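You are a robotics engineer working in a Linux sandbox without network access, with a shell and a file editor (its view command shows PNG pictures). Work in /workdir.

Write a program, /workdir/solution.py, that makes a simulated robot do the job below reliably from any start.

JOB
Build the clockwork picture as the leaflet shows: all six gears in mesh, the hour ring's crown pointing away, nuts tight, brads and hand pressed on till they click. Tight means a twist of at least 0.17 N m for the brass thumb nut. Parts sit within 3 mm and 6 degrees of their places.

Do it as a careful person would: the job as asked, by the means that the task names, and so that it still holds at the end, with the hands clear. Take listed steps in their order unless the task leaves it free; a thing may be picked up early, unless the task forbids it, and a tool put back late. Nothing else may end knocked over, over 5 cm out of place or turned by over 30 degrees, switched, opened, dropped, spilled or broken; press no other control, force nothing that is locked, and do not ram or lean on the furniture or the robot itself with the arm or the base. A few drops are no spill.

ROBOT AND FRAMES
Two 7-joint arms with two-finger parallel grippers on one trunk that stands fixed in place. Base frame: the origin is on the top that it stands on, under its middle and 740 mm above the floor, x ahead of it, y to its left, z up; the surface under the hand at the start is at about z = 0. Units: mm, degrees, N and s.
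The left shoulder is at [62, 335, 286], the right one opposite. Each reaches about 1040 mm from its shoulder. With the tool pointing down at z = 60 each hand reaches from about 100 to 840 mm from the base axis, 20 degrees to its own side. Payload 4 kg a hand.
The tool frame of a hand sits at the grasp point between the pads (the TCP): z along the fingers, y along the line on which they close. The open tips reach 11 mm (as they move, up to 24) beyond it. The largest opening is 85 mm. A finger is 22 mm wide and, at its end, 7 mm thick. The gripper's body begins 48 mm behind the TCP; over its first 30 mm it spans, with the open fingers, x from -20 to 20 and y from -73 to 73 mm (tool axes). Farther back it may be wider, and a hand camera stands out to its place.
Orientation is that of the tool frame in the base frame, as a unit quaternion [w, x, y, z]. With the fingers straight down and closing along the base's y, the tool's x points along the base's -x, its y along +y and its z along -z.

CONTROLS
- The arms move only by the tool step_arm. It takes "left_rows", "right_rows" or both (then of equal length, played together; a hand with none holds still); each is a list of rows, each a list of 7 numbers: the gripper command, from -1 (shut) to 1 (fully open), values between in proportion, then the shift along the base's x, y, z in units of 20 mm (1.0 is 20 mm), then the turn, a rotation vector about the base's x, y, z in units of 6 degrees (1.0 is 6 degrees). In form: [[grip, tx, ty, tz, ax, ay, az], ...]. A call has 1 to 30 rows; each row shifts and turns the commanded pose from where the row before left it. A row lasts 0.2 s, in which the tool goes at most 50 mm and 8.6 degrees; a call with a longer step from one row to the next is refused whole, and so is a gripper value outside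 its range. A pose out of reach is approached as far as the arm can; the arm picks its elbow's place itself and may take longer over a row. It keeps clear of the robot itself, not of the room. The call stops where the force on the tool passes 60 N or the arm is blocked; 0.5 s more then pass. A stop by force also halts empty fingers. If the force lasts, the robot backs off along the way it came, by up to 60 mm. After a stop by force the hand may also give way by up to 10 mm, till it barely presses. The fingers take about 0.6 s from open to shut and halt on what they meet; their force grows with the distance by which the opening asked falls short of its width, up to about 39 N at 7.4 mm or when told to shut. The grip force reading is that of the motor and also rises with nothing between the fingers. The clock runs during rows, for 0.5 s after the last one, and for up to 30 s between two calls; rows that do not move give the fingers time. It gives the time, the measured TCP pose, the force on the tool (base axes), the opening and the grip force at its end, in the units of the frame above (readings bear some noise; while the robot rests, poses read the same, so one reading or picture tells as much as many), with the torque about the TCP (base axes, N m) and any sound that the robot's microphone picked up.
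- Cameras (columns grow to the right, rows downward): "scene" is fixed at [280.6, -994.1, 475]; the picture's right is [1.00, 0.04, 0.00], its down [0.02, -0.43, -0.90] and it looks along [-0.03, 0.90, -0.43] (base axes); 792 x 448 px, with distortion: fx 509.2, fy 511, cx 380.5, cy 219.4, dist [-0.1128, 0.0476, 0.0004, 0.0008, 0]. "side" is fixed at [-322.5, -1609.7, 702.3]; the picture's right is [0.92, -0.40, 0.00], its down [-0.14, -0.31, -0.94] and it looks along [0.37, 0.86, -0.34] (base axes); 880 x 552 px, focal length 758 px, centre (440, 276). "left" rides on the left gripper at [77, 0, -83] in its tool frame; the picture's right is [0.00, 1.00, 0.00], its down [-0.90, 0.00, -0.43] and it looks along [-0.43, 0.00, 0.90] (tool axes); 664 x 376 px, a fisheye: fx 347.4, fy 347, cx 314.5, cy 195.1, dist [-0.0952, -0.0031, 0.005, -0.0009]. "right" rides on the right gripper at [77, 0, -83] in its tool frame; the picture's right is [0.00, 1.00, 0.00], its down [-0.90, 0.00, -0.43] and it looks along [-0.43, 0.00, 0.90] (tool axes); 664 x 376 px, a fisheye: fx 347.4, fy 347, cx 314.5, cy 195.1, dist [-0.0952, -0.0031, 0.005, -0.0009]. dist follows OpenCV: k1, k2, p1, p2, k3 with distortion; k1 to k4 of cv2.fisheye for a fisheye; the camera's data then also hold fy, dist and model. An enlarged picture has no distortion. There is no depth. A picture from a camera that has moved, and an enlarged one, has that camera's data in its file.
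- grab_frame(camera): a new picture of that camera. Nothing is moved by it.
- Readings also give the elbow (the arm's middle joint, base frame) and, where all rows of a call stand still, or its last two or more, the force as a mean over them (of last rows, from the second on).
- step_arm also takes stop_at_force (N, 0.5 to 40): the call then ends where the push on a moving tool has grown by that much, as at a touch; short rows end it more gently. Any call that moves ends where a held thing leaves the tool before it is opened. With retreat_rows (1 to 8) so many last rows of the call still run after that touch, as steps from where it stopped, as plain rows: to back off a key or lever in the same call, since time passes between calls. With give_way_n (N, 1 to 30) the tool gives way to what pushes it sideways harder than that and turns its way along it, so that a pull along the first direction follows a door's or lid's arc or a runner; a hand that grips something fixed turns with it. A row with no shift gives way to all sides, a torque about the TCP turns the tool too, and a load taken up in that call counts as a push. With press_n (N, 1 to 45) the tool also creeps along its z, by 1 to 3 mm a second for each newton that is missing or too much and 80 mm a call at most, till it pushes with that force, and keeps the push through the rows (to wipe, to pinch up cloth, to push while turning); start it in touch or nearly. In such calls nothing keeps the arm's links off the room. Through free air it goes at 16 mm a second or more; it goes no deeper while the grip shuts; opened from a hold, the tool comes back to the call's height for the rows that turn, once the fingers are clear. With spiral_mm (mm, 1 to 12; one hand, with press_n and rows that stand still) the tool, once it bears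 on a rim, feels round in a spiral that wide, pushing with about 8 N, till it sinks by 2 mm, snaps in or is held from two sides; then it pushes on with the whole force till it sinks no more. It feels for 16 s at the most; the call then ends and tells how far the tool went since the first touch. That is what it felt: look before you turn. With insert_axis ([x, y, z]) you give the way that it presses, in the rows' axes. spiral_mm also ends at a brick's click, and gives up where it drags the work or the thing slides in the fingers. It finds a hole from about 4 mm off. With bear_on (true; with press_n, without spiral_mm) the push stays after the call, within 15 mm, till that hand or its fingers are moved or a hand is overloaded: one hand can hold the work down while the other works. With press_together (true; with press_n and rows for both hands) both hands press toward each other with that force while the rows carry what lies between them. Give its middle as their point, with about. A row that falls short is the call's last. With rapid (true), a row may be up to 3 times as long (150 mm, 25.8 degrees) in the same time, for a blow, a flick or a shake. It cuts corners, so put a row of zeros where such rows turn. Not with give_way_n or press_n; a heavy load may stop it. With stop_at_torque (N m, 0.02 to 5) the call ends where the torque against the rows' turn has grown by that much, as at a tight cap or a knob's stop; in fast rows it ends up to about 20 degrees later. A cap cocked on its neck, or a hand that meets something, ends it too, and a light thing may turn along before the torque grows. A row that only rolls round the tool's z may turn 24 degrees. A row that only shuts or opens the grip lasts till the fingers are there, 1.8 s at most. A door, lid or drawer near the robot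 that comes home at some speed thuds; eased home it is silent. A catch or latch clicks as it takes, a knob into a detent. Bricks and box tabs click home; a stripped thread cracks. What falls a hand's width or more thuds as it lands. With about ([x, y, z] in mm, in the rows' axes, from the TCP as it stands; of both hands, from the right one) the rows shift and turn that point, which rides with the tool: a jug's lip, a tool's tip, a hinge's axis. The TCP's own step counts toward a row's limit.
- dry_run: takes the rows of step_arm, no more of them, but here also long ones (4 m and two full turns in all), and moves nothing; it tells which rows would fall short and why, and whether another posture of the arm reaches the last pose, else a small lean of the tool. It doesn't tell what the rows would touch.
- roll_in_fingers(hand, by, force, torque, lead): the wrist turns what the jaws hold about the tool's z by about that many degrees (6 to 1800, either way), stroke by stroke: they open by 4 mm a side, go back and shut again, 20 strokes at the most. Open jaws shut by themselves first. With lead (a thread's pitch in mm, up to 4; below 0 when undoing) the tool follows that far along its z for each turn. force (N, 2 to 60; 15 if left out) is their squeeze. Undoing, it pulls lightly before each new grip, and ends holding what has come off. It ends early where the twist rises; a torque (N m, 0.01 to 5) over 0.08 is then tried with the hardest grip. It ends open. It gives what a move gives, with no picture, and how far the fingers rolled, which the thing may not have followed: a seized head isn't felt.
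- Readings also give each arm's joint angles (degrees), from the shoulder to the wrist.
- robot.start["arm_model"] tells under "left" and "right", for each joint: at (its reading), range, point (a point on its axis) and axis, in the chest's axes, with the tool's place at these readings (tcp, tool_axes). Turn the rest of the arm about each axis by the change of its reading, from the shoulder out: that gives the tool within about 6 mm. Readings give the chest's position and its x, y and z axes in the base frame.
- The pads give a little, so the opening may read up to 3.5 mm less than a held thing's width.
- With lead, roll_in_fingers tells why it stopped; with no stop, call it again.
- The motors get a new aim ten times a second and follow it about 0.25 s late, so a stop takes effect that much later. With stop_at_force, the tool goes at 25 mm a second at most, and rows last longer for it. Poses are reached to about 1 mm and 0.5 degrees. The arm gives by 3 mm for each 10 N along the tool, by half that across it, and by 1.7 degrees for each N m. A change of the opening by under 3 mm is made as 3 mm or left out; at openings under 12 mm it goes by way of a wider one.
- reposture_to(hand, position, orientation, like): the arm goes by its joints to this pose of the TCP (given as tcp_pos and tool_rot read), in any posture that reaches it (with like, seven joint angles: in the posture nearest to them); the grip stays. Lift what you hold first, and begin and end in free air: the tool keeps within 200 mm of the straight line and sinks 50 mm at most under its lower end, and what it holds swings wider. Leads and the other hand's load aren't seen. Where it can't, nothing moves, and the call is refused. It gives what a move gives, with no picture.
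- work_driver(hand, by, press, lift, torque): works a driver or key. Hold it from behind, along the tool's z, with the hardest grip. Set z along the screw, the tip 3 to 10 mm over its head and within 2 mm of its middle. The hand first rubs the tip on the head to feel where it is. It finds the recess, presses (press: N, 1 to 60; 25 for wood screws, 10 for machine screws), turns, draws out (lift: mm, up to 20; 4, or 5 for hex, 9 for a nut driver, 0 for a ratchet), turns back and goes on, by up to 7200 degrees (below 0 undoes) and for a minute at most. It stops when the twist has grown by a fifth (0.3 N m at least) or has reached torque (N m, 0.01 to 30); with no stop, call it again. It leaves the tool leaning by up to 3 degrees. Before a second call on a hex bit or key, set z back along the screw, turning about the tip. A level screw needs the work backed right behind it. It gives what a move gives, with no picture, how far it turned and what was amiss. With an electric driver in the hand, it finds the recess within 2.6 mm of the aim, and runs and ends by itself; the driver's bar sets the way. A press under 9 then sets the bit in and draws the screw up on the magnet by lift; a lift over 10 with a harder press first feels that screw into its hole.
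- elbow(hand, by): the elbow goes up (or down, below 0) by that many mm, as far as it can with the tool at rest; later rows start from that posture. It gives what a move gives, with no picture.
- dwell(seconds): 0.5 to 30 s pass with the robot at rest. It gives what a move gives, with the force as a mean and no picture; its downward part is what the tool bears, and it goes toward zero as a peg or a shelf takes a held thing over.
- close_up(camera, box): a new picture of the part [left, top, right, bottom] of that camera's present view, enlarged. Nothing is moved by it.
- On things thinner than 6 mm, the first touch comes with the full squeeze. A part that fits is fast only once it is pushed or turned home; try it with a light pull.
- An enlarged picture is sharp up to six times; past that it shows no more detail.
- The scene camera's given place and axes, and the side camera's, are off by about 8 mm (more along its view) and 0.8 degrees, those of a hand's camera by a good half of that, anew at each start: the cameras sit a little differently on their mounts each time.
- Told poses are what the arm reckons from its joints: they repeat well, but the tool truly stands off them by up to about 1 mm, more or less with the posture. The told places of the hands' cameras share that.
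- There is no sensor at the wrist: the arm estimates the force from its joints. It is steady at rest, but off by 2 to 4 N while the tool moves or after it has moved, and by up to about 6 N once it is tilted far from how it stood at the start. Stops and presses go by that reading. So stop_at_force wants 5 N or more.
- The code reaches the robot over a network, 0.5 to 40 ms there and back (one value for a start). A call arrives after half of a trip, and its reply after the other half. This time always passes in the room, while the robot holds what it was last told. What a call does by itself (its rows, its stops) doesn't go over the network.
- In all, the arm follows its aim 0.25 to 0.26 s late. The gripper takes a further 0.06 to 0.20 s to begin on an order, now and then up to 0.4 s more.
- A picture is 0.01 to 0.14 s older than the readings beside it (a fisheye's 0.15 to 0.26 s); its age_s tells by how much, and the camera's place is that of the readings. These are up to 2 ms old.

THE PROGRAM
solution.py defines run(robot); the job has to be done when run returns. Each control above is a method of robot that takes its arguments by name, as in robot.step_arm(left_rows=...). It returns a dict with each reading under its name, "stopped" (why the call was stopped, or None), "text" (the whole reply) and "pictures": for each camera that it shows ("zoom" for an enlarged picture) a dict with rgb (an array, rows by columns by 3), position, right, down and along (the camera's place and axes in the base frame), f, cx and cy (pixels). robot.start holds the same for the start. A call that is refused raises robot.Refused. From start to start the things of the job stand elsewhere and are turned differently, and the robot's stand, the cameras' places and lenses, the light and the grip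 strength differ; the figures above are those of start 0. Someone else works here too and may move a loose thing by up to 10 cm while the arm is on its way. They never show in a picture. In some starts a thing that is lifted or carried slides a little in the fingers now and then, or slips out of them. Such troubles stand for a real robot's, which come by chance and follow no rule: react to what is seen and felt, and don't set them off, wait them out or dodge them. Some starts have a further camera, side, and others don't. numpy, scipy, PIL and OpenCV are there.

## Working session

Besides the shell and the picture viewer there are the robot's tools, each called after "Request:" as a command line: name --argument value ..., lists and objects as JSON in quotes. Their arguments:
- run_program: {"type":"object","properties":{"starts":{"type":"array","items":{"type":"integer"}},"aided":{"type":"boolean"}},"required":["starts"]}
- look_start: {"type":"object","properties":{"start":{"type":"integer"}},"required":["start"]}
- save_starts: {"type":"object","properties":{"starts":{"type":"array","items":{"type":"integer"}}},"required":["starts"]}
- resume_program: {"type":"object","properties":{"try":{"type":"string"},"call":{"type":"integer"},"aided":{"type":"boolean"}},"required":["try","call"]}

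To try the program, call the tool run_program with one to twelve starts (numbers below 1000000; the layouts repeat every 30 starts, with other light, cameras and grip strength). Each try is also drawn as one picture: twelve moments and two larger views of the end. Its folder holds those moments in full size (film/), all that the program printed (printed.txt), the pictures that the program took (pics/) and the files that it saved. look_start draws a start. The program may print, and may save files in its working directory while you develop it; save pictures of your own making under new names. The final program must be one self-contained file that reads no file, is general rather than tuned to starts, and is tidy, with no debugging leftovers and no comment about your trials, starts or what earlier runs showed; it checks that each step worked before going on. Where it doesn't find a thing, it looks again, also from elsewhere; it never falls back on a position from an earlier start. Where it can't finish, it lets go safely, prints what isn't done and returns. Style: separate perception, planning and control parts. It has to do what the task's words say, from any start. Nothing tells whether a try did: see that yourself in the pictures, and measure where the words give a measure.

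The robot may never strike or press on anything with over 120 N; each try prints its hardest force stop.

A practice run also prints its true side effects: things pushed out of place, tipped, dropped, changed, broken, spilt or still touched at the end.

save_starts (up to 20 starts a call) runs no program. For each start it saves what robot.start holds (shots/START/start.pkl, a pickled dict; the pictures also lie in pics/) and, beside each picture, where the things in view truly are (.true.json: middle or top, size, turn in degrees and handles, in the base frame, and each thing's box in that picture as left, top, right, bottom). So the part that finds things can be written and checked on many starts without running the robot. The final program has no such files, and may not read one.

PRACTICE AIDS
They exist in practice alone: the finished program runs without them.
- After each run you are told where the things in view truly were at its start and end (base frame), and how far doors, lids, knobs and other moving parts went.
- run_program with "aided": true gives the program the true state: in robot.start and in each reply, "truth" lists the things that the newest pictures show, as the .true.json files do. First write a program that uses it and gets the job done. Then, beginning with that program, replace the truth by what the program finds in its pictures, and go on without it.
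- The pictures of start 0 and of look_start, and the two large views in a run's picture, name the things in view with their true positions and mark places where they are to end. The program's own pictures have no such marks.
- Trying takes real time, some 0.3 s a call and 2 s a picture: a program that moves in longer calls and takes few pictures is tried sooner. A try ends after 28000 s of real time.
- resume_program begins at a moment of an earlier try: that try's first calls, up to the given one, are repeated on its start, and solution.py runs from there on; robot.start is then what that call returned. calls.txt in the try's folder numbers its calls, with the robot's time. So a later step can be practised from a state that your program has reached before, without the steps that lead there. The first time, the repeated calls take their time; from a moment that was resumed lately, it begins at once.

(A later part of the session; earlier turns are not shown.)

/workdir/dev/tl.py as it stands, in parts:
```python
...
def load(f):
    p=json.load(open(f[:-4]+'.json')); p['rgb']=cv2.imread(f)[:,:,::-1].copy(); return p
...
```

View /workdir/pics/m.png

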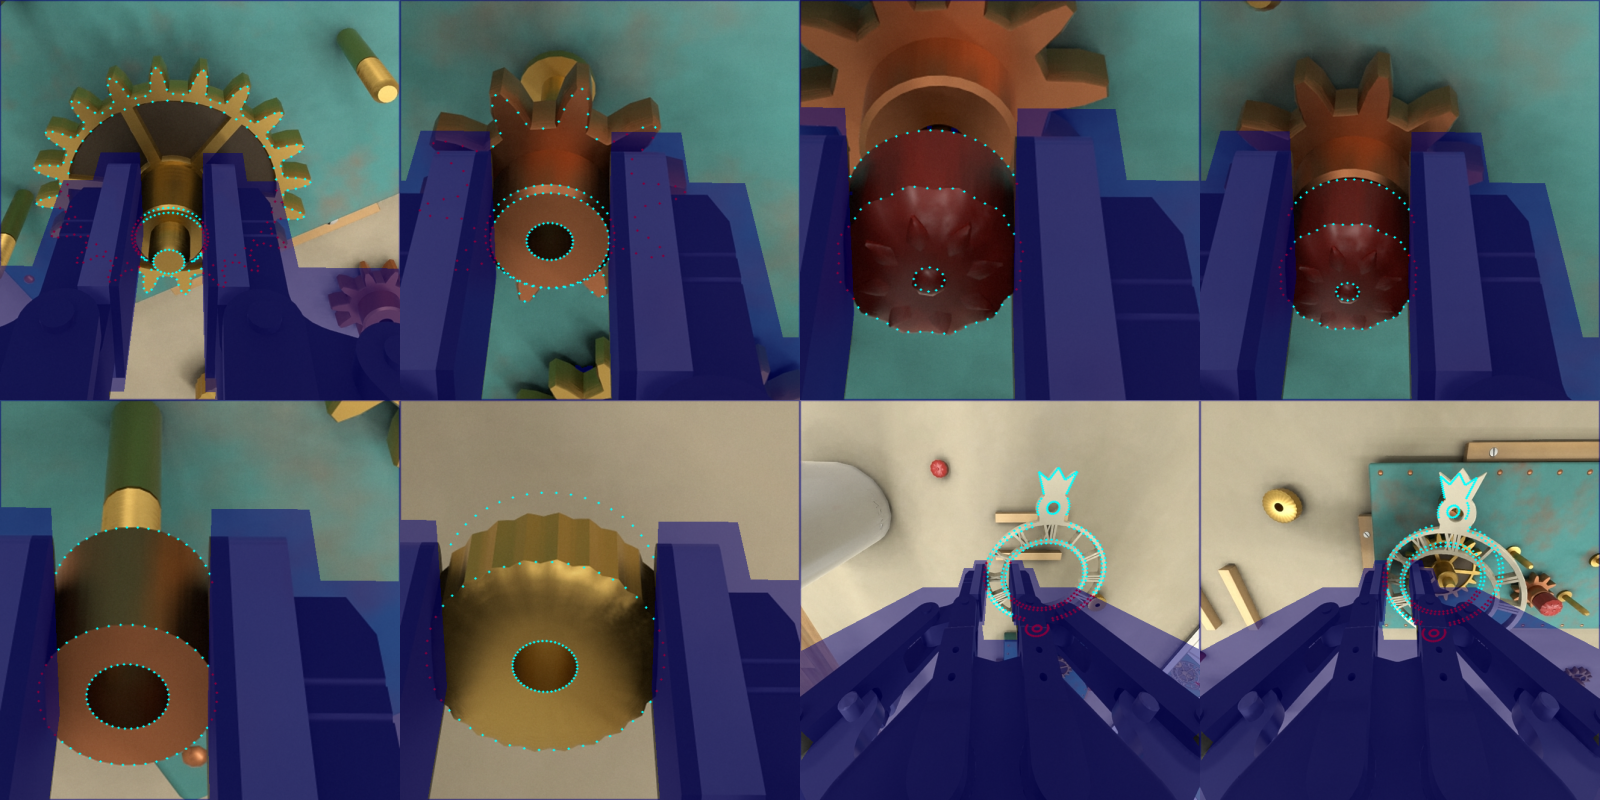

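```bash
cd /workdir && ls -la . src dev runs && cat src/a_geometry.py src/b_kit.py
```

```text
.:
total 36
drwxr-xr-x  8 agent agent 4096 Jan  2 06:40 .
drwxr-xr-x 22 root  root  4096 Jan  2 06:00 ..
drwxr-xr-x  3 agent agent 4096 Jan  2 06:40 dev
drwxr-xr-x  2 agent agent 4096 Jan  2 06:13 pics
drwxr-xr-x  9 agent agent 4096 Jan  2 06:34 runs
drwxr-xr-x 12 agent agent 4096 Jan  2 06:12 shots
-rw-r--r--  1 agent agent 2272 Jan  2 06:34 solution.py
drwxr-xr-x  2 agent agent 4096 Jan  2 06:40 src
drwxr-xr-x  3 agent agent 4096 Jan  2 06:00 start0

dev:
total 76
drwxr-xr-x 3 agent agent  4096 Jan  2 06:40 .
drwxr-xr-x 8 agent agent  4096 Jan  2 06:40 ..
drwxr-xr-x 2 agent agent  4096 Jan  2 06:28 __pycache__
-rw-r--r-- 1 agent agent  1417 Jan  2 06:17 ba0.py
-rw-r--r-- 1 agent agent  1675 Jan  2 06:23 ba1.py
-rw-r--r-- 1 agent agent  1028 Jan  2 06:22 ba2.py
-rw-r--r-- 1 agent agent  3670 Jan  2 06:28 lib0.py
-rw-r--r-- 1 agent agent  2553 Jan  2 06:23 meas.py
-rw-r--r-- 1 agent agent  1527 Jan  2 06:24 meas2.py
-rw-r--r-- 1 agent agent   592 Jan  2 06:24 meas3.py
-rw-r--r-- 1 agent agent  1799 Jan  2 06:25 meas4.py
-rw-r--r-- 1 agent agent   836 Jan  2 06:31 mont.py
-rw-r--r-- 1 agent agent 12380 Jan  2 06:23 obs.pkl
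-rw-r--r-- 1 agent agent  1223 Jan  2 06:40 t1.py
-rw-r--r-- 1 agent agent  1221 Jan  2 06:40 tl.py
-rw-r--r-- 1 agent agent   743 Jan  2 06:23 x.pkl

runs:
total 36
drwxr-xr-x 9 agent agent 4096 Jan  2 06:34 .
drwxr-xr-x 8 agent agent 4096 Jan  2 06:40 ..
drwxr-xr-x 4 agent agent 4096 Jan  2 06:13 002_start4
drwxr-xr-x 4 agent agent 4096 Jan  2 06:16 003_start4
drwxr-xr-x 4 agent agent 4096 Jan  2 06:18 004_start4
drwxr-xr-x 4 agent agent 4096 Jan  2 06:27 005_start4
drwxr-xr-x 4 agent agent 4096 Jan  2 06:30 006_start4
drwxr-xr-x 4 agent agent 4096 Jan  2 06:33 007_start4
drwxr-xr-x 4 agent agent 4096 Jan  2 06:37 008_start4

src:
total 32
drwxr-xr-x 2 agent agent  4096 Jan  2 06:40 .
drwxr-xr-x 8 agent agent  4096 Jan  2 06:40 ..
-rw-r--r-- 1 agent agent  2044 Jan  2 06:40 a_geometry.py
-rw-r--r-- 1 agent agent  5045 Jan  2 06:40 b_kit.py
-rw-r--r-- 1 agent agent 10218 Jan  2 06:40 c_view.py
"""Builds the clockwork picture: gears, brads, spacers, hour ring, thumb nuts and hand, in the leaflet's order.

Parts of this file: geometry, the kit, perception, planning, control, the job.
Lengths are in mm and angles in degrees; a pose is a 4 x 4 matrix.
"""
import itertools
from dataclasses import dataclass, field

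import cv2
import numpy as np
from scipy.optimize import least_squares
from scipy.spatial.transform import Rotation

# ======================================================================== geometry

UP = np.array([0.0, 0.0, 1.0])


def turn(vector):
    """Rotation matrix of a rotation vector."""
    return cv2.Rodrigues(np.radians(np.asarray(vector, float)))[0]


def turn_vector(rotation):
    return Rotation.from_matrix(rotation).as_rotvec(degrees=True)


def pose_of(position, rotation=np.eye(3)):
    pose = np.eye(4)
    pose[:3, :3], pose[:3, 3] = rotation, position
    return pose


def upright(position, yaw=0.0):
    return pose_of(position, turn(UP * yaw))


def moved(pose, shift):
    return pose_of(pose[:3, 3] + shift, pose[:3, :3])


def nudged(pose, change):
    """The pose shifted and turned along its own axes by six numbers."""
    return pose @ pose_of(change[:3], turn(change[3:]))


def apply(pose, points):
    return np.asarray(points, float) @ pose[:3, :3].T + pose[:3, 3]


def inverse(pose):
    return pose_of(-pose[:3, :3].T @ pose[:3, 3], pose[:3, :3].T)


def bearing(vector):
    return float(np.degrees(np.arctan2(vector[1], vector[0])))


def heading(angle):
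    return np.array([np.cos(np.radians(angle)), np.sin(np.radians(angle)), 0.0])


def yaw_of(pose):
    return bearing(pose[:, 0])


def lean_of(pose):
    return float(np.degrees(np.arccos(np.clip(pose[2, 2], -1, 1))))


def wrap(angle, period=360.0):
    return (angle + period / 2) % period - period / 2


def apart(a, b):
    """Level distance between two points."""
    return float(np.hypot(a[0] - b[0], a[1] - b[1]))


def box_points(xs, ys, zs):
    return np.array(list(itertools.product(xs, ys, zs)), float)


# ======================================================================== the kit

RIM, FOOT = 0.0, 1.0  # a foot edge shows only on the side that faces the camera


def circle(radius, z, kind=RIM, centre=(0, 0), count=48, span=(0, 360)):
    """Edge samples, one a row: point, outward normal, kind."""
    normals = np.array([heading(a) for a in span[0] + (np.arange(count) + 0.5) * (span[1] - span[0]) / count])
    return np.c_[normals * radius + [*centre, z], normals, np.full(count, kind)]


def outline(corners, z, kind=RIM, spacing=1.6):
    """Edge samples along a line of corners that runs anticlockwise."""
    rows = []
    for a, b in zip(np.array(corners[:-1], float), np.array(corners[1:], float)):
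        length = np.linalg.norm(b - a)
        count = max(1, round(length / spacing))
        normal = np.array([b[1] - a[1], a[0] - b[0]]) / length
        rows += [[*(a + (b - a) * (k + 0.5) / count), z, *normal, 0, kind] for k in range(count)]
    return np.array(rows)


def mirrored(half):
    return [(x, -y) for x, y in half] + [(x, y) for x, y in half[::-1] if y]


def repeated(sector, count):
    """The corners of one sector, repeated all the way round."""
    corners = [(turn(UP * 360 * k / count) @ [x, y, 0])[:2] for k in range(count) for x, y in sector]
    return corners + corners[:1]


@dataclass(eq=False)
class Shape:
    """A kind of part in its own frame, whose origin is the middle of its underside."""
    name: str
    colour: str
    radius: float
    height: float
    period: float       # the turn after which it looks the same; 0 if it is round
    face: float         # the height of its most telling edges
    edges: np.ndarray
    bosses: list        # cylinders (radius, bottom, top) that hide edges behind them
    grip_width: float = 0.0
    grip_height: float = 0.0  # how far above its underside the fingertips end
    teeth: int = 0


def gear(name, colour, teeth, arbor=False):
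    pitch = 1.5 * teeth
    root, hub = pitch - 3.75, 22.0 if arbor else 14.0
    tooth = mirrored([(root - 0.05, 1.92), (pitch, 1.4), (pitch + 2.42, 0.62)])
    edges = [outline(repeated(tooth, teeth), 5.9, spacing=2.2), circle(7.3, hub), circle(8.0, hub - 0.7)]
    edges.append(circle(3.1, 28.0, count=24) if arbor else circle(2.85, hub, count=32))
    if teeth > 10:
        edges.append(circle(root - 1.7, 5.9))
    bosses = [(8.0, 6.0, hub - 0.7)] + [(4.0, hub, 27.5)] * arbor
    return Shape(name, colour, pitch + 2.5, 28.0 if arbor else hub, 360 / teeth, 5.9, np.vstack(edges), bosses,
                 16.0, 7.2, teeth)


def hour_ring():
    edges = [circle(radius, 5.0, count=30, span=(start + 14, start + 166))
             for radius in (44.85, 42.25) for start in (0, 180)]
    edges += [circle(radius, 5.0, count=56) for radius in (29.0, 31.7)]
    edges += [circle(3.8, 5.0, centre=(x, 0), count=20) for x in (-53, 53)]
    edges += [circle(9.8, 5.0, centre=(-53, 0), count=26, span=(60, 300))]
    edges += [circle(9.8, 5.0, centre=(53, 0), count=7, span=span) for span in ((50, 120), (240, 310))]
    edges += [outline(mirrored([(61.0, 6.7), (73.7, 11.0), (69.2, 4.7), (75.8, 0)]), 5.0, spacing=1.2)]
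    return Shape("hour ring", "ivory", 76.0, 5.0, 360, 5.0, np.vstack(edges), [], 18.0, -2.0)


GEARS = [gear("largest brass gear", "brass", 20, arbor=True), gear("large pewter gear", "pewter", 18),
         gear("smallest copper gear", "copper", 10), gear("medium brass gear", "brass", 14),
         gear("small pewter gear", "pewter", 12), gear("broad copper gear", "copper", 16)]
ROSETTE = repeated([(8.25, 0), (7.53, 2.02)], 12)
BRAD = Shape("enamel brad", "red", 8.3, 11.0, 30, 8.2,
             np.vstack([outline(ROSETTE, 8.2, spacing=1.0), circle(8.0, 0, FOOT), circle(1.3, 10.4, count=12)]),
             [], 16.0, 1.5)
SPACER = Shape("copper spacer", "copper", 7.5, 14.0, 0, 14.0,
               np.vstack([circle(7.5, 14.0), circle(3.45, 14.0, count=40), circle(7.5, 0, FOOT)]), [], 15.0, 3.0)
NUT = Shape("brass thumb nut", "brass", 12.8, 14.0, 0, 13.5,
            np.vstack([circle(12.5, 13.0), circle(3.37, 14.0, count=48), circle(12.5, 0, FOOT)]), [], 25.0, 3.0)
POINTER = mirrored([(8.5, 1.6), (22.7, 1.25), (25.5, 5.0), (37.5, 0)])
HAND = Shape("clock hand", "black", 38.0, 11.0, 360, 9.0,
             np.vstack([circle(8.0, 9.0), circle(8.0, 0, FOOT, count=32), outline(POINTER, 2.0, spacing=1.2)]),
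             [(8.0, 0.0, 9.0)], 16.0, 2.5)
RING = hour_ring()
KIT = {**{shape: 1 for shape in GEARS}, BRAD: 5, SPACER: 2, RING: 1, NUT: 2, HAND: 1}

# The board's frame lies in the middle of its face: x away from the robot, y to the left.
BOARD_TOP = 18.0
BOARD_HALF = np.array([80.0, 130.0])
PINS = [(0.0, 72.0), (12.04, 15.37), (-23.1, -9.24), (-32.65, -44.88), (5.3, -57.21), (31.71, -91.02)]
STUDS = [(53.0, 72.0), (-53.0, 72.0)]
RIVETS = [(x, y) for x in (-72, 72) for y in range(-120, 121, 20) if y not in (60, 80)]
BOARD = Shape("board", "teal", 153.0, 32.0, 360, 0.0,
              np.vstack([circle(1.45, 0.0, centre=rivet, count=8) for rivet in RIVETS]), [])
```

```bash
cd /workdir && cat src/c_view.py dev/tl.py dev/lib0.py dev/mont.py solution.py
```

```text
# ======================================================================== perception


class View:
    """A picture from a hand's camera, and where that camera was."""

    def __init__(self, picture, mount):
        axes = np.array([picture["right"], picture["down"], picture["along"]], float).T
        self.told = pose_of(picture["position"], Rotation.from_matrix(axes).as_matrix())
        self.pose = self.told @ mount
        self.focal = np.array([picture["f"], picture.get("fy", picture["f"])], float)
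        self.centre = np.array([picture["cx"], picture["cy"]], float) - 0.5
        self.fisheye = picture["dist"] if picture.get("model") == "fisheye" else None
        self.rgb = np.asarray(picture["rgb"])
        lit = cv2.blur(self.rgb.max(axis=2), (3, 3)) > 6
        self.usable = cv2.erode(lit.astype(np.uint8), np.ones((5, 5), np.uint8), borderValue=0)
        level = max(np.median(self.rgb[lit]), 30.0) if lit.any() else 30.0
        self.tone = np.sqrt(self.rgb.astype(np.float32) / np.float32(level)) * 100

    @property
    def eye(self):
        return self.pose[:3, 3]

    def project(self, points):
        local = (np.asarray(points, float) - self.eye) @ self.pose[:3, :3]
        if self.fisheye is None:
            return local[..., :2] / np.maximum(local[..., 2:], 1e-3) * self.focal + self.centre
        off = np.linalg.norm(local[..., :2], axis=-1, keepdims=True) + 1e-9
        angle = np.arctan2(off, local[..., 2:])
        bent = angle * (1 + sum(k * np.minimum(angle, 1.3) ** (2 * i + 2) for i, k in enumerate(self.fisheye)))
        return local[..., :2] / off * bent * self.focal + self.centre

    def scale(self, point):
        """Pixels to the mm at this point."""
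        return self.focal[0] / np.linalg.norm(np.asarray(point) - self.eye)

    def sample(self, image, pixels):
        grid = np.clip(pixels, -9, 9999).astype(np.float32)
        grid = grid if grid.ndim == 3 else grid[None]
        values = cv2.remap(image, grid[..., 0], grid[..., 1], cv2.INTER_LINEAR)
        return values if pixels.ndim == 3 else values[0]

    def sees(self, pixels):
        return self.sample(self.usable, pixels) > 0

    def plane(self, pose, half, step):
        """Pixels of a grid in the pose's xy plane, x along its columns and y along its rows."""
        xs, ys = (np.arange(-round(h / step), round(h / step) + 1) * step for h in np.broadcast_to(half, 2))
        grid = np.stack([*np.meshgrid(xs, ys), np.zeros((len(ys), len(xs)))], axis=-1)
        return self.project(apply(pose, grid))

    def hide(self, corners):
        """Leaves out the part of the picture that the convex body with these corners covers."""
        shares = np.linspace(0, 1, 5)[:, None, None, None]
        points = (corners[None, :, None] * shares + corners[None, None] * (1 - shares)).reshape(-1, 3)
        points = points[(points - self.eye) @ self.pose[:3, 2] > 5]
        if len(points) > 2:
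            pixels = np.clip(self.project(points), -9999, 9999).round().astype(np.int32)
            cv2.fillConvexPoly(self.usable, cv2.convexHull(pixels), 0)


def tip_reach(opening):
    """How far the fingertips stand beyond the TCP."""
    return float(np.interp(opening, [0, 16, 30, 50, 70, 85], [24.0, 24.4, 23.7, 21.1, 16.2, 11.0]))


def finger_bodies(opening):
    """Convex bodies in the tool frame that cover the fingers and the palm."""
    tip, gap = tip_reach(opening), opening / 2 - 0.4
    bodies = [box_points((-22, 22), (-42, 42), (-50, -90))]
    for side in (-1, 1):
        pad = box_points((-11.6, 11.6), (side * gap, side * (gap + 8.6)), (tip + 0.5, tip - 39))
        back = box_points((-8, 8), (side * gap, side * (gap + 16)), (tip - 5, tip - 39))
        links = np.vstack([box_points((-16, 16), (side * (gap + 3), side * (gap + 33)), (tip - 38,)),
                           box_points((-21, 21), (side * 4, side * 74), (-62,))])
        bodies += [pad, back, links]
    return bodies


def visible_edges(shape, pose, view):
    """The shape's edge samples that the shape itself does not hide from the camera."""
    points, normals, kinds = shape.edges[:, :3], shape.edges[:, 3:6], shape.edges[:, 6]
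    rays = apply(inverse(pose), view.eye) - points
    shown = (kinds == RIM) | ((rays * normals).sum(axis=1) > 0.08 * np.linalg.norm(rays, axis=1))
    slopes = rays[:, :2] / np.maximum(rays[:, 2:], 1e-3)
    for radius, bottom, top in shape.bosses:
        nearest = -(points[:, :2] * slopes).sum(axis=1) / ((slopes ** 2).sum(axis=1) + 1e-9)
        rise = np.clip(nearest, np.maximum(bottom - points[:, 2], 0), top - points[:, 2])
        inside = np.linalg.norm(points[:, :2] + slopes * rise[:, None], axis=1) < radius + 0.3
        shown &= ~(inside & (points[:, 2] < top - 0.1) & (kinds == RIM))
    return shape.edges[shown]


def edge_field(view, pose, half, step):
    """The picture's edges on a plane, as vectors of twice their angle and of length up to 1."""
    pixels = view.plane(pose, half, step)
    blur = max(0.5 * step * view.scale(pose[:3, 3]), 0.6)
    flat = cv2.GaussianBlur(view.sample(cv2.GaussianBlur(view.tone, (0, 0), blur), pixels), (0, 0), 0.7)
    gx, gy = cv2.Sobel(flat, cv2.CV_32F, 1, 0) / 8, cv2.Sobel(flat, cv2.CV_32F, 0, 1) / 8
    xx, yy, xy = (gx * gx).sum(axis=2), (gy * gy).sum(axis=2), (gx * gy).sum(axis=2)
    seen = cv2.erode(view.sees(pixels).astype(np.uint8), np.ones((3, 3), np.uint8))
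    vectors = np.dstack([xx - yy, 2 * xy]) * (seen / (xx + yy + 9.0))[..., None]
    return vectors.astype(np.float32), seen.astype(np.float32)


def match(view, shape, guess, reach, spin=180.0):
    """Slides and spins the shape in its own plane to where its edges suit the picture best."""
    step = float(np.clip(shape.radius / 45, 0.3, 0.6))
    face = guess @ pose_of(UP * shape.face)
    eye = apply(inverse(face), view.eye)
    size = int((shape.radius + 16) / step)
    vectors, seen = edge_field(view, face, (size + int(reach / step)) * step, step)
    spin, pace = min(spin, shape.period / 2), np.degrees(1.5 * step / shape.radius)
    best = (-1.0, guess)
    for angle in np.linspace(-spin, spin, 1 + int(2 * spin / pace)) if spin > pace else [0.0]:
        spun = upright(np.zeros(3), angle)
        edges = visible_edges(shape, guess @ spun, view)
        points = apply(spun, edges[:, :3] - UP * shape.face)
        flat = eye[:2] + (points[:, :2] - eye[:2]) * (eye[2] / (eye[2] - points[:, 2:]))
        cells = np.clip(np.round(flat / step).astype(int) + size, 0, 2 * size)
        doubled = 2 * (np.arctan2(edges[:, 4], edges[:, 3]) + np.radians(angle))
        pattern = np.zeros((2 * size + 1, 2 * size + 1, 3), np.float32)
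        pattern[cells[:, 1], cells[:, 0]] = np.c_[np.cos(doubled), np.sin(doubled), np.ones(len(edges))]
        counts = cv2.matchTemplate(seen, pattern[..., 2].copy(), cv2.TM_CCORR)
        scores = cv2.matchTemplate(vectors, pattern[..., :2].copy(), cv2.TM_CCORR)
        scores /= np.maximum(counts, 0.4 * len(edges))
        _, score, _, cell = cv2.minMaxLoc(scores)
        if score > best[0]:
            shift = (np.array(cell) - (scores.shape[0] - 1) / 2) * step
            best = (score, guess @ upright([*shift, 0], angle))
    return best[1]


def find_edges(view, shape, pose, reach):
    """For each visible edge sample the likeliest edge across it: points, pixels, normals and sample count."""
    edges = visible_edges(shape, pose, view)
    points = apply(pose, edges[:, :3])
    pixels = view.project(points)
    along = view.project(points + 0.05 * np.cross(UP, edges[:, 3:6]) @ pose[:3, :3].T) - pixels
    normals = along[:, ::-1] * [1, -1] / (np.linalg.norm(along, axis=1, keepdims=True) + 1e-12)
    scale = view.scale(pose[:3, 3])
    blur, width = max(0.7, 0.07 * scale), max(reach * scale, 1.5)
    offsets = np.linspace(-width, width, 25)
    lines = pixels[:, None] + offsets[None, :, None] * normals[:, None]
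    smooth = cv2.GaussianBlur(view.tone, (0, 0), blur)
    lead = normals[:, None] * blur
    strength = np.linalg.norm(view.sample(smooth, lines + lead) - view.sample(smooth, lines - lead), axis=2)
    before, here, after = strength[:, :-2], strength[:, 1:-1], strength[:, 2:]
    merit = here * (here >= before) * (here > after) * (1 - 0.7 * (offsets[1:-1] / width) ** 2)
    peak = (np.arange(len(edges)), merit.argmax(axis=1))
    fine = 0.5 * (before[peak] - after[peak]) / np.minimum(before[peak] - 2 * here[peak] + after[peak], -1e-6)
    found = pixels + normals * (offsets[1:-1][peak[1]] + fine * (offsets[1] - offsets[0]))[:, None]
    seen = view.sees(lines[:, ::12]).all(axis=1)
    good = seen & (merit[peak] > 2.5)
    return edges[good, :3], found[good], normals[good], int(seen.sum())


@dataclass
class Fit:
    pose: np.ndarray
    quality: float  # the share of the samples in view that lie on an edge
    support: int    # how many those are


def refine(view, shape, start, slack, prior=None, reaches=(1.0, 0.6, 0.35, 0.3)):
    """Fits all six freedoms to the edges; slack tells how far each is likely to lie from the prior pose."""
    prior = start if prior is None else prior
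    between = inverse(prior) @ start
    change = np.r_[between[:3, 3], turn_vector(between[:3, :3])]
    scale = view.scale(start[:3, 3])
    noise = max(0.12, 0.35 / scale)
    for reach in reaches:
        points, pixels, normals, count = find_edges(view, shape, nudged(prior, change), reach)
        if len(points) < 8:
            return Fit(start, 0.0, 0)

        def misses(trial):
            return ((view.project(apply(nudged(prior, trial), points)) - pixels) * normals).sum(axis=1) / scale

        for _ in range(4):
            miss = misses(change)
            slopes = np.stack([(misses(change + 0.01 * unit) - miss) / 0.01 for unit in np.eye(6)], axis=1)
            weights = 1 / (1 + (miss / max(noise, reach / 3)) ** 2) / (3 * noise) ** 2
            stiffness = 1 / np.square(slack)
            change = change - np.linalg.solve(slopes.T @ (slopes * weights[:, None]) + np.diag(stiffness),
                                              slopes.T @ (weights * miss) + stiffness * change)
    support = int((np.abs(misses(change)) < 1.7 * noise).sum())
    return Fit(nudged(prior, change), support / max(count, 1), support)

import glob,json,sys,time
src=''.join(open(f).read() for f in sorted(glob.glob('/workdir/src/*.py')))
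exec(compile(src,'src','exec'))
np.set_printoptions(precision=2,suppress=True,linewidth=170)
def load(f):
    p=json.load(open(f[:-4]+'.json')); p['rgb']=cv2.imread(f)[:,:,::-1].copy(); return p
def draw(v,shape,pose,im=None,col=(0,255,255)):
    im=v.rgb.copy() if im is None else im
    e=visible_edges(shape,pose,v); uv=v.project(apply(pose,e[:,:3])); ok=v.sees(uv)
    for (u,w),o in zip(uv,ok):
        if abs(u)<5000 and abs(w)<5000: cv2.circle(im,(int(u*16),int(w*16)),24,col if o else (255,0,0),-1,cv2.LINE_AA,4)
    return im
def sheet(ims,n,s,name='/workdir/pics/m.png'):
    out=[]
    for im in ims:
        k=s/max(im.shape[:2]); im=cv2.resize(im,None,fx=k,fy=k,interpolation=cv2.INTER_AREA); c=np.zeros((s,s,3),np.uint8); c[:im.shape[0],:im.shape[1]]=im[:s,:s]; out.append(c)
    while len(out)%n: out.append(np.zeros_like(out[0]))
    cv2.imwrite(name,np.vstack([np.hstack(out[i:i+n]) for i in range(0,len(out),n)])[:,:,::-1])
def six(p): return np.r_[p[:3,3],turn_vector(p[:3,:3])]
TOLD=pose_of([77.2,-1.1,-81.7],Rotation.from_matrix(np.array([[0,1,0],[-.9033,0,-.429],[-.429,0,.9033]]).T).as_matrix())
import numpy as np, cv2, time
from scipy.spatial.transform import Rotation as Rot
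R0=np.diag([-1.,1,-1])
def Rz(d): return Rot.from_euler('z',d,degrees=True).as_matrix()
def Ry(d): return Rot.from_euler('y',d,degrees=True).as_matrix()
def Rx(d): return Rot.from_euler('x',d,degrees=True).as_matrix()
def q2R(q): return Rot.from_quat([q[1],q[2],q[3],q[0]]).as_matrix()
def R2q(R):
    q=Rot.from_matrix(R).as_quat(); return [float(q[3]),float(q[0]),float(q[1]),float(q[2])]
def project(p,X):
    X=np.atleast_2d(X)-p['position']
    c=np.stack([X@p['right'],X@p['down'],X@p['along']],-1)
    x,y=c[:,0]/c[:,2],c[:,1]/c[:,2]
    if p.get('model')=='fisheye':
        r=np.hypot(c[:,0],c[:,1])+1e-9; th=np.arctan2(r,c[:,2]); k=p['dist']
        td=th*(1+k[0]*th**2+k[1]*th**4+k[2]*th**6+k[3]*th**8)
        x,y=c[:,0]/r*td,c[:,1]/r*td
    elif p.get('model')=='radial':
        k=p['dist']; r2=x*x+y*y; s=1+k[0]*r2+k[1]*r2*r2+k[4]*r2**3
        x,y=x*s+2*k[2]*x*y+k[3]*(r2+2*x*x), y*s+k[2]*(r2+2*y*y)+2*k[3]*x*y
    return np.stack([p['f']*x+p['cx'],p.get('fy',p['f'])*y+p['cy']],-1)
class Bot:
    def __init__(s,robot):
        s.r=robot; s.last=robot.start; s.g={'left':1,'right':1}; s.cam={}
        for h in ('left','right'):
            if h in robot.start.get('pictures',{}):
                p=robot.start['pictures'][h]; P,R=s.pose(h)
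                s.cam[h]=dict(p,rgb=None,position=R.T@(p['position']-P),right=R.T@p['right'],down=R.T@p['down'],along=R.T@p['along'])
    def pose(s,h): return np.array(s.last[h+'_tcp_pos']),q2R(s.last[h+'_tool_rot'])
    def show(s,h,tag=''):
        l=s.last; print(tag,h,'t',l['clock'],l[h+'_tcp_pos'],l[h+'_tool_rot'],'F',l[h+'_wrist_force'],'T',l[h+'_torque'],'op',l[h+'_opening'],l[h+'_finger_force'],'J',l[h+'_joint angles'],'STOP',l['stopped'])
        extra=[x for x in l['text'].split('\n') if not x.startswith(('left_','right_','left j','right j','chest','clock'))]
        if extra: print('    >>',extra)
    def step(s,h,rows,**kw):
        s.last=s.r.step_arm(**{h+'_rows':[[float(v) for v in r] for r in rows]},**kw); return s.last
    def move(s,h,pos=None,R=None,g=None,v=40,dyaw=None,hold=1,**kw):
        P,Rc=s.pose(h)
        if g is not None: s.g[h]=g
        d=np.zeros(3) if pos is None else np.array(pos,float)-P
        w=np.zeros(3) if R is None else Rot.from_matrix(R@Rc.T).as_rotvec(degrees=True)
        if dyaw is not None: w=np.array([0,0,dyaw],float)
        n=int(max(1,np.ceil(np.linalg.norm(d)/v),np.ceil(np.linalg.norm(w)/8)))
        rows=[[s.g[h],*(d/n/20),*(w/n/6)]]*n+[[s.g[h],0,0,0,0,0,0]]*hold
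        for i in range(0,len(rows),30):
            s.step(h,rows[i:i+30],**kw)
            if s.last['stopped']: break
        return s.last
    def view(s,h):
        P,R=s.pose(h); c=s.cam[h]
        return dict(c,position=P+R@c['position'],right=R@c['right'],down=R@c['down'],along=R@c['along'])
    def zoom(s,h,X,rad):
        v=s.view(h); X=np.array(X,float); uv=project(v,X)[0]; r=rad*v['f']/np.linalg.norm(X-v['position'])
        box=[max(0,uv[0]-r*1.76),max(0,uv[1]-r),min(664,uv[0]+r*1.76),min(376,uv[1]+r)]
        return s.r.close_up(camera=h,box=[int(b) for b in box])
def G(w): return w/42.5-1
def short(b,h,tag=''):
    l=b.last; extra=[x for x in l['text'].split('\n') if not x.startswith(('left_','right_','left j','right j','chest','clock'))]
    print(tag,h[0],'t',l['clock'],l[h+'_tcp_pos'],'F',l[h+'_wrist_force'],'T',l[h+'_torque'],'op',l[h+'_opening'],l[h+'_finger_force'],[e[:330] for e in extra])
def settle(b,h,P,R,n=3):
    for i in range(n):
        e=np.array(P)-b.pose(h)[0]
        if np.linalg.norm(e)<0.25: break
        b.move(h,P,R); short(b,h,'  settle')
import sys,cv2,numpy as np,glob
def mont(files,n,s,name='pics/m.png'):
    ims=[]
    for f in files:
        im=cv2.imread(f); k=s/im.shape[1]; im=cv2.resize(im,(s,int(im.shape[0]*k)),interpolation=cv2.INTER_AREA)
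        c=np.zeros((s,s,3),np.uint8); c[:im.shape[0]]=im[:s]; cv2.putText(c,f.split('/')[-1][:-4],(3,14),0,0.45,(255,255,0),1); ims.append(c)
    while len(ims)%n: ims.append(np.zeros_like(ims[0]))
    cv2.imwrite(name,np.vstack([np.hstack(ims[i:i+n]) for i in range(0,len(ims),n)]))
if __name__=='__main__':
    run=glob.glob('runs/%s_*'%sys.argv[1] if '_' not in sys.argv[1] else 'runs/'+sys.argv[1])[0]; n=int(sys.argv[2]); s=int(sys.argv[3])
    files=[]
    for a in sys.argv[4:]:
        files+=sorted(glob.glob(run+'/pics/%s_*.png'%a.zfill(3))) if a.isdigit() else sorted(glob.glob(run+'/'+a))
    mont(files,n,s)
import sys,os; sys.path.insert(0,'/workdir/dev')
from lib0 import *
import pickle
def run(robot):
    b=Bot(robot)
    for h in ('left','right'): b.cam[h]=dict(position=np.array([77.2,-1.1,-81.7]),right=np.array([0,1.,0]),down=np.array([-.903,0,-.429]),along=np.array([-.429,0,.903]),f=347.,cx=314.5,cy=195.1)
    h='left'; b.g[h]=-1
    def inhand(rad,off=(0,0,20)):
        P,R=b.pose(h); b.zoom(h,P+R@off,rad/1.76)
    def pick(tag,xy,w,tip,yaw,rad):
        R=Rz(yaw)@R0; z=tip+24.5
        b.move(h,[*b.pose(h)[0][:2],105]); b.move(h,[*xy,105],R,g=G(w+16)); b.move(h,[*xy,z],R); short(b,h,tag+' at')
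        b.move(h,g=-1,hold=0); short(b,h,tag+' grip')
        b.move(h,[*xy,105],R); inhand(rad)
    def place(tag,xy,ztop,zend,yaw,tip,rad,F=10):
        R=Rz(yaw)@R0; o=tip+24.5
        b.move(h,[*xy,105],R); b.move(h,[*xy,ztop+2+o],R); short(b,h,tag+' over')
        n=int(ztop+2-zend+3)
        b.step(h,[[-1,0,0,-0.05,0,0,0]]*min(n,30),stop_at_force=F); short(b,h,tag+' down, want z %.1f'%(zend+o))
        if b.pose(h)[0][2]>ztop+o-2.5:
            b.step(h,[[-1,0,0,0,0,0,0]]*3,press_n=10,spiral_mm=4); short(b,h,'spiral')
        inhand(rad)
    def leave(w):
        b.move(h,g=G(w+10),hold=3); b.move(h,[*b.pose(h)[0][:2],110]); short(b,h,'left')
    b.step(h,[[-1,0,0,-0.07,0,0,0]]*28,stop_at_force=10); short(b,h,'spacer'); leave(15)
    b.move(h,[380,300,160])
    h='right'
    b.last=robot.reposture_to(hand=h,position=[330,-100,200],orientation=R2q(Rz(-90)@R0),like=[40,20,0,100,0,60,50]); b.show(h)
    b.move(h,[300,100,150])
    pick('spacer',[232.5,198.6],15,3,-90,18); place('spacer',[261.7,72.2],50,24,-120,3,18); leave(15)
    h='left'; b.move(h,[380,560,250],dyaw=60); h='right'
    pick('ring',[227.6,294.6],15,7,-90,90); place('ring',[314.7,72.1+36.9],50,32,-179.9,-2,90); leave(15)
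    b.move(h,[330,-100,150],Rz(-120)@R0)
    h='left'; b.move(h,[380,300,160],Rz(60)@R0)
    pick('nut',[363.5,198.2],25,3,60,22); place('nut',[367.7,72.1],50,44,60,3,22,F=6)
    for i in range(5):
        b.last=robot.roll_in_fingers(hand=h,by=720,lead=1.5,torque=0.25); short(b,h,'roll'); print({k:v for k,v in b.last.items() if not k.startswith(('left_','right_','text','truth','chest'))}); inhand(30)
    leave(25); b.move(h,[380,300,160])
    h='right'
```

```bash
cd /workdir && ls shots/4 shots/4/pics start0/pics && python3 - <<'E'
import pickle,json
s=pickle.load(open('shots/4/start.pkl','rb'))
print([k for k in s])
print(json.dumps(s['arm_model'],default=str)[:2500])
print({k:(v if k!='rgb' else v.shape) for k,v in s['pictures']['left'].items()})
import glob
for f in glob.glob('shots/4/*.true.json')+glob.glob('shots/4/pics/*.true.json'):
    print(f); 
    if 'scene' in f: print(open(f).read()[:3000])
E
```

```text
shots/4:
pics
start.pkl

shots/4/pics:
000_left.json
000_left.png
000_left.true.json
000_right.json
000_right.png
000_right.true.json
000_scene.json
000_scene.png
000_scene.true.json
000_side.json
000_side.png
000_side.true.json

start0/pics:
000_left.json
000_left.png
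000_right.json
000_right.png
000_scene.json
000_scene.png
000_side.json
000_side.png
['stopped', 'text', 'clock', 'left_tcp_pos', 'left_tool_rot', 'left_wrist_force', 'left_torque', 'left_opening', 'left_finger_force', 'left_joint angles', 'left_elbow', 'right_tcp_pos', 'right_tool_rot', 'right_wrist_force', 'right_torque', 'right_opening', 'right_finger_force', 'right_joint angles', 'right_elbow', 'chest position', 'chest axes', 'pictures', 'arm_model']
{"left": {"at": [-2.24, 19.49, -37.16, 91.99, 12.2, 72.62, 142.98], "range": [[-175.0, 175.0], [-126.0, 126.0], [-175.0, 175.0], [2.0, 145.0], [-175.0, 175.0], [-117.0, 117.0], [-175.0, 175.0]], "point": [[60.0, 330.0, -128.3], [59.8, 335.4, 0.0], [129.7, 344.5, 198.4], [196.4, 342.0, 398.0], [351.8, 217.1, 337.1], [432.5, 156.1, 305.5], [432.4, 155.9, 138.0]], "axis": [[0.0, 0.0, -1.0], [-0.0391, 0.9992, 0.0], [0.3334, 0.0131, 0.9427], [0.5379, 0.8186, -0.2016], [0.7623, -0.5743, -0.2984], [0.6018, 0.7987, 0.0001], [0.0003, -0.0001, -1.0]], "slides": [false, false, false, false, false, false, false], "tcp": [432.5, 155.9, -4.0], "tool_axes": [[-1.0, -0.0003, -0.0003], [-0.0003, 1.0, -0.0001], [0.0003, -0.0001, -1.0]]}, "right": {"at": [-35.59, 34.64, -77.56, 85.21, 33.78, 86.96, 138.52], "range": [[-175.0, 175.0], [-126.0, 126.0], [-175.0, 175.0], [2.0, 145.0], [-175.0, 175.0], [-117.0, 117.0], [-175.0, 175.0]], "point": [[60.0, -330.0, -128.3], [56.9, -334.4, 0.0], [150.4, -409.1, 173.1], [244.3, -474.6, 349.8], [396.9, -332.8, 342.2], [476.1, -262.7, 336.5], [476.0, -262.6, 169.1]], "axis": [[0.0, 0.0, 1.0], [0.582, 0.8132, 0.0], [-0.4622, 0.3308, -0.8228], [-0.528, 0.6428, 0.555], [-0.7486, -0.6609, 0.0533], [-0.6618, 0.7497, -0.0002], [0.0, 0.0003, 1.0]], "slides": [false, false, false, false, false, false, false],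 "tcp": [476.0, -262.6, 27.0], "tool_axes": [[-1.0, 0.0008, 0.0], [0.0008, 1.0, -0.0003], [0.0, -0.0003, -1.0]]}}
{'position': array([355.4, 154.9, 363.2]), 'right': array([ 2.0e-04,  1.0e+00, -1.4e-03]), 'down': array([9.032e-01, 4.000e-04, 4.290e-01]), 'along': array([ 0.429 , -0.0013, -0.9032]), 'f': 347.4, 'cx': 314.5, 'cy': 195.1, 'fy': 347.0, 'dist': array([-0.0952, -0.0031,  0.005 , -0.0009]), 'model': 'fisheye', 'age_s': 0.169, 'rgb': (376, 664, 3)}
shots/4/pics/000_side.true.json
shots/4/pics/000_scene.true.json
{"time_s": 0.0, "things": [{"name": "largest brass gear", "centre": [144.0, 25.0, 14.0], "size": [65.0, 65.0, 28.0], "yaw": -136.0, "tilt": 0, "foot_top_z": [0.0, 28.0], "box": [351, 301, 383, 333]}, {"name": "large pewter gear", "centre": [128.0, -456.0, 7.0], "size": [59.0, 59.0, 14.0], "yaw": -116.0, "tilt": 0, "foot_top_z": [0.0, 14.0]}, {"name": "smallest copper gear", "centre": [292.0, 184.0, 7.0], "size": [35.0, 34.0, 14.0], "yaw": -169.0, "tilt": 0, "foot_top_z": [0.0, 14.0], "box": [285, 238, 301, 255]}, {"name": "medium brass gear", "centre": [121.0, -136.0, 7.0], "size": [47.0, 46.0, 14.0], "yaw": -94.0, "tilt": 0, "foot_top_z": [0.0, 14.0], "box": [436, 317, 460, 341]}, {"name": "small pewter gear", "centre": [316.0, -327.0, 7.0], "size": [41.0, 41.0, 14.0], "yaw": 108.0, "tilt": 0, "foot_top_z": [0.0, 14.0], "box": [524, 227, 544, 247]}, {"name": "broad copper gear", "centre": [311.0, -218.0, 7.0], "size": [53.0, 53.0, 14.0], "yaw": -31.0, "tilt": 0, "foot_top_z": [0.0, 14.0], "box": [471, 227, 497, 251]}, {"name": "copper spacer", "centre": [233.0, 199.0, 7.0], "size": [15.0, 15.0, 14.0], "yaw": 161.0, "tilt": 0, "foot_top_z": [0.0, 14.0], "box": [279, 269, 287, 278]}, {"name": "copper spacer", "centre": [400.0, 352.0, 7.0], "size": [15.0,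 15.0, 14.0], "yaw": -95.0, "tilt": 0, "foot_top_z": [0.0, 14.0], "box": [215, 193, 224, 203]}, {"name": "hour ring", "centre": [265.0, 302.0, 12.0], "size": [90.0, 139.0, 5.0], "yaw": 0.0, "tilt": 0, "foot_top_z": [9.0, 14.0], "box": [202, 236, 268, 278]}, {"name": "enamel brad", "centre": [300.0, -389.0, 6.0], "size": [16.0, 16.0, 11.0], "yaw": -167.0, "tilt": 0, "foot_top_z": [0.0, 11.0], "box": [560, 240, 569, 248]}, {"name": "enamel brad", "centre": [164.0, -55.0, 6.0], "size": [16.0, 16.0, 11.0], "yaw": -39.0, "tilt": 0, "foot_top_z": [0.0, 11.0], "box": [403, 303, 411, 312]}, {"name": "enamel brad", "centre": [460.0, -170.0, 6.0], "size": [16.0, 16.0, 11.0], "yaw": 146.0, "tilt": 0, "foot_top_z": [0.0, 11.0], "box": [455, 171, 462, 179]}, {"name": "enamel brad", "centre": [447.0, 30.0, 6.0], "size": [16.0, 16.0, 11.0], "yaw": -123.0, "tilt": 0, "foot_top_z": [0.0, 11.0], "box": [364, 175, 371, 184]}, {"name": "enamel brad", "centre": [169.0, 369.0, 6.0], "size": [16.0, 16.0, 11.0], "yaw": 131.0, "tilt": 0, "foot_top_z": [0.0, 11.0], "box": [194, 298, 204, 307]}, {"name": "brass thumb nut", "centre": [318.0, 486.0, 7.0], "size": [25.0, 25.0, 14.0], "yaw": 3.0, "tilt": 0, "foot_top_z": [0.0, 14.0], "box": [148, 226, 160, 239]}, {"name": "brass thumb nut", "centre": [364.0, 198.0, 7.0], "size": [25.0, 25.0, 14.0], "yaw": 39.0, "tilt": 0, "foot_top_z": [0.0, 14.0], "box": [282, 207, 294, 219]}]}
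shots/4/pics/000_right.true.json
shots/4/pics/000_left.true.json
```

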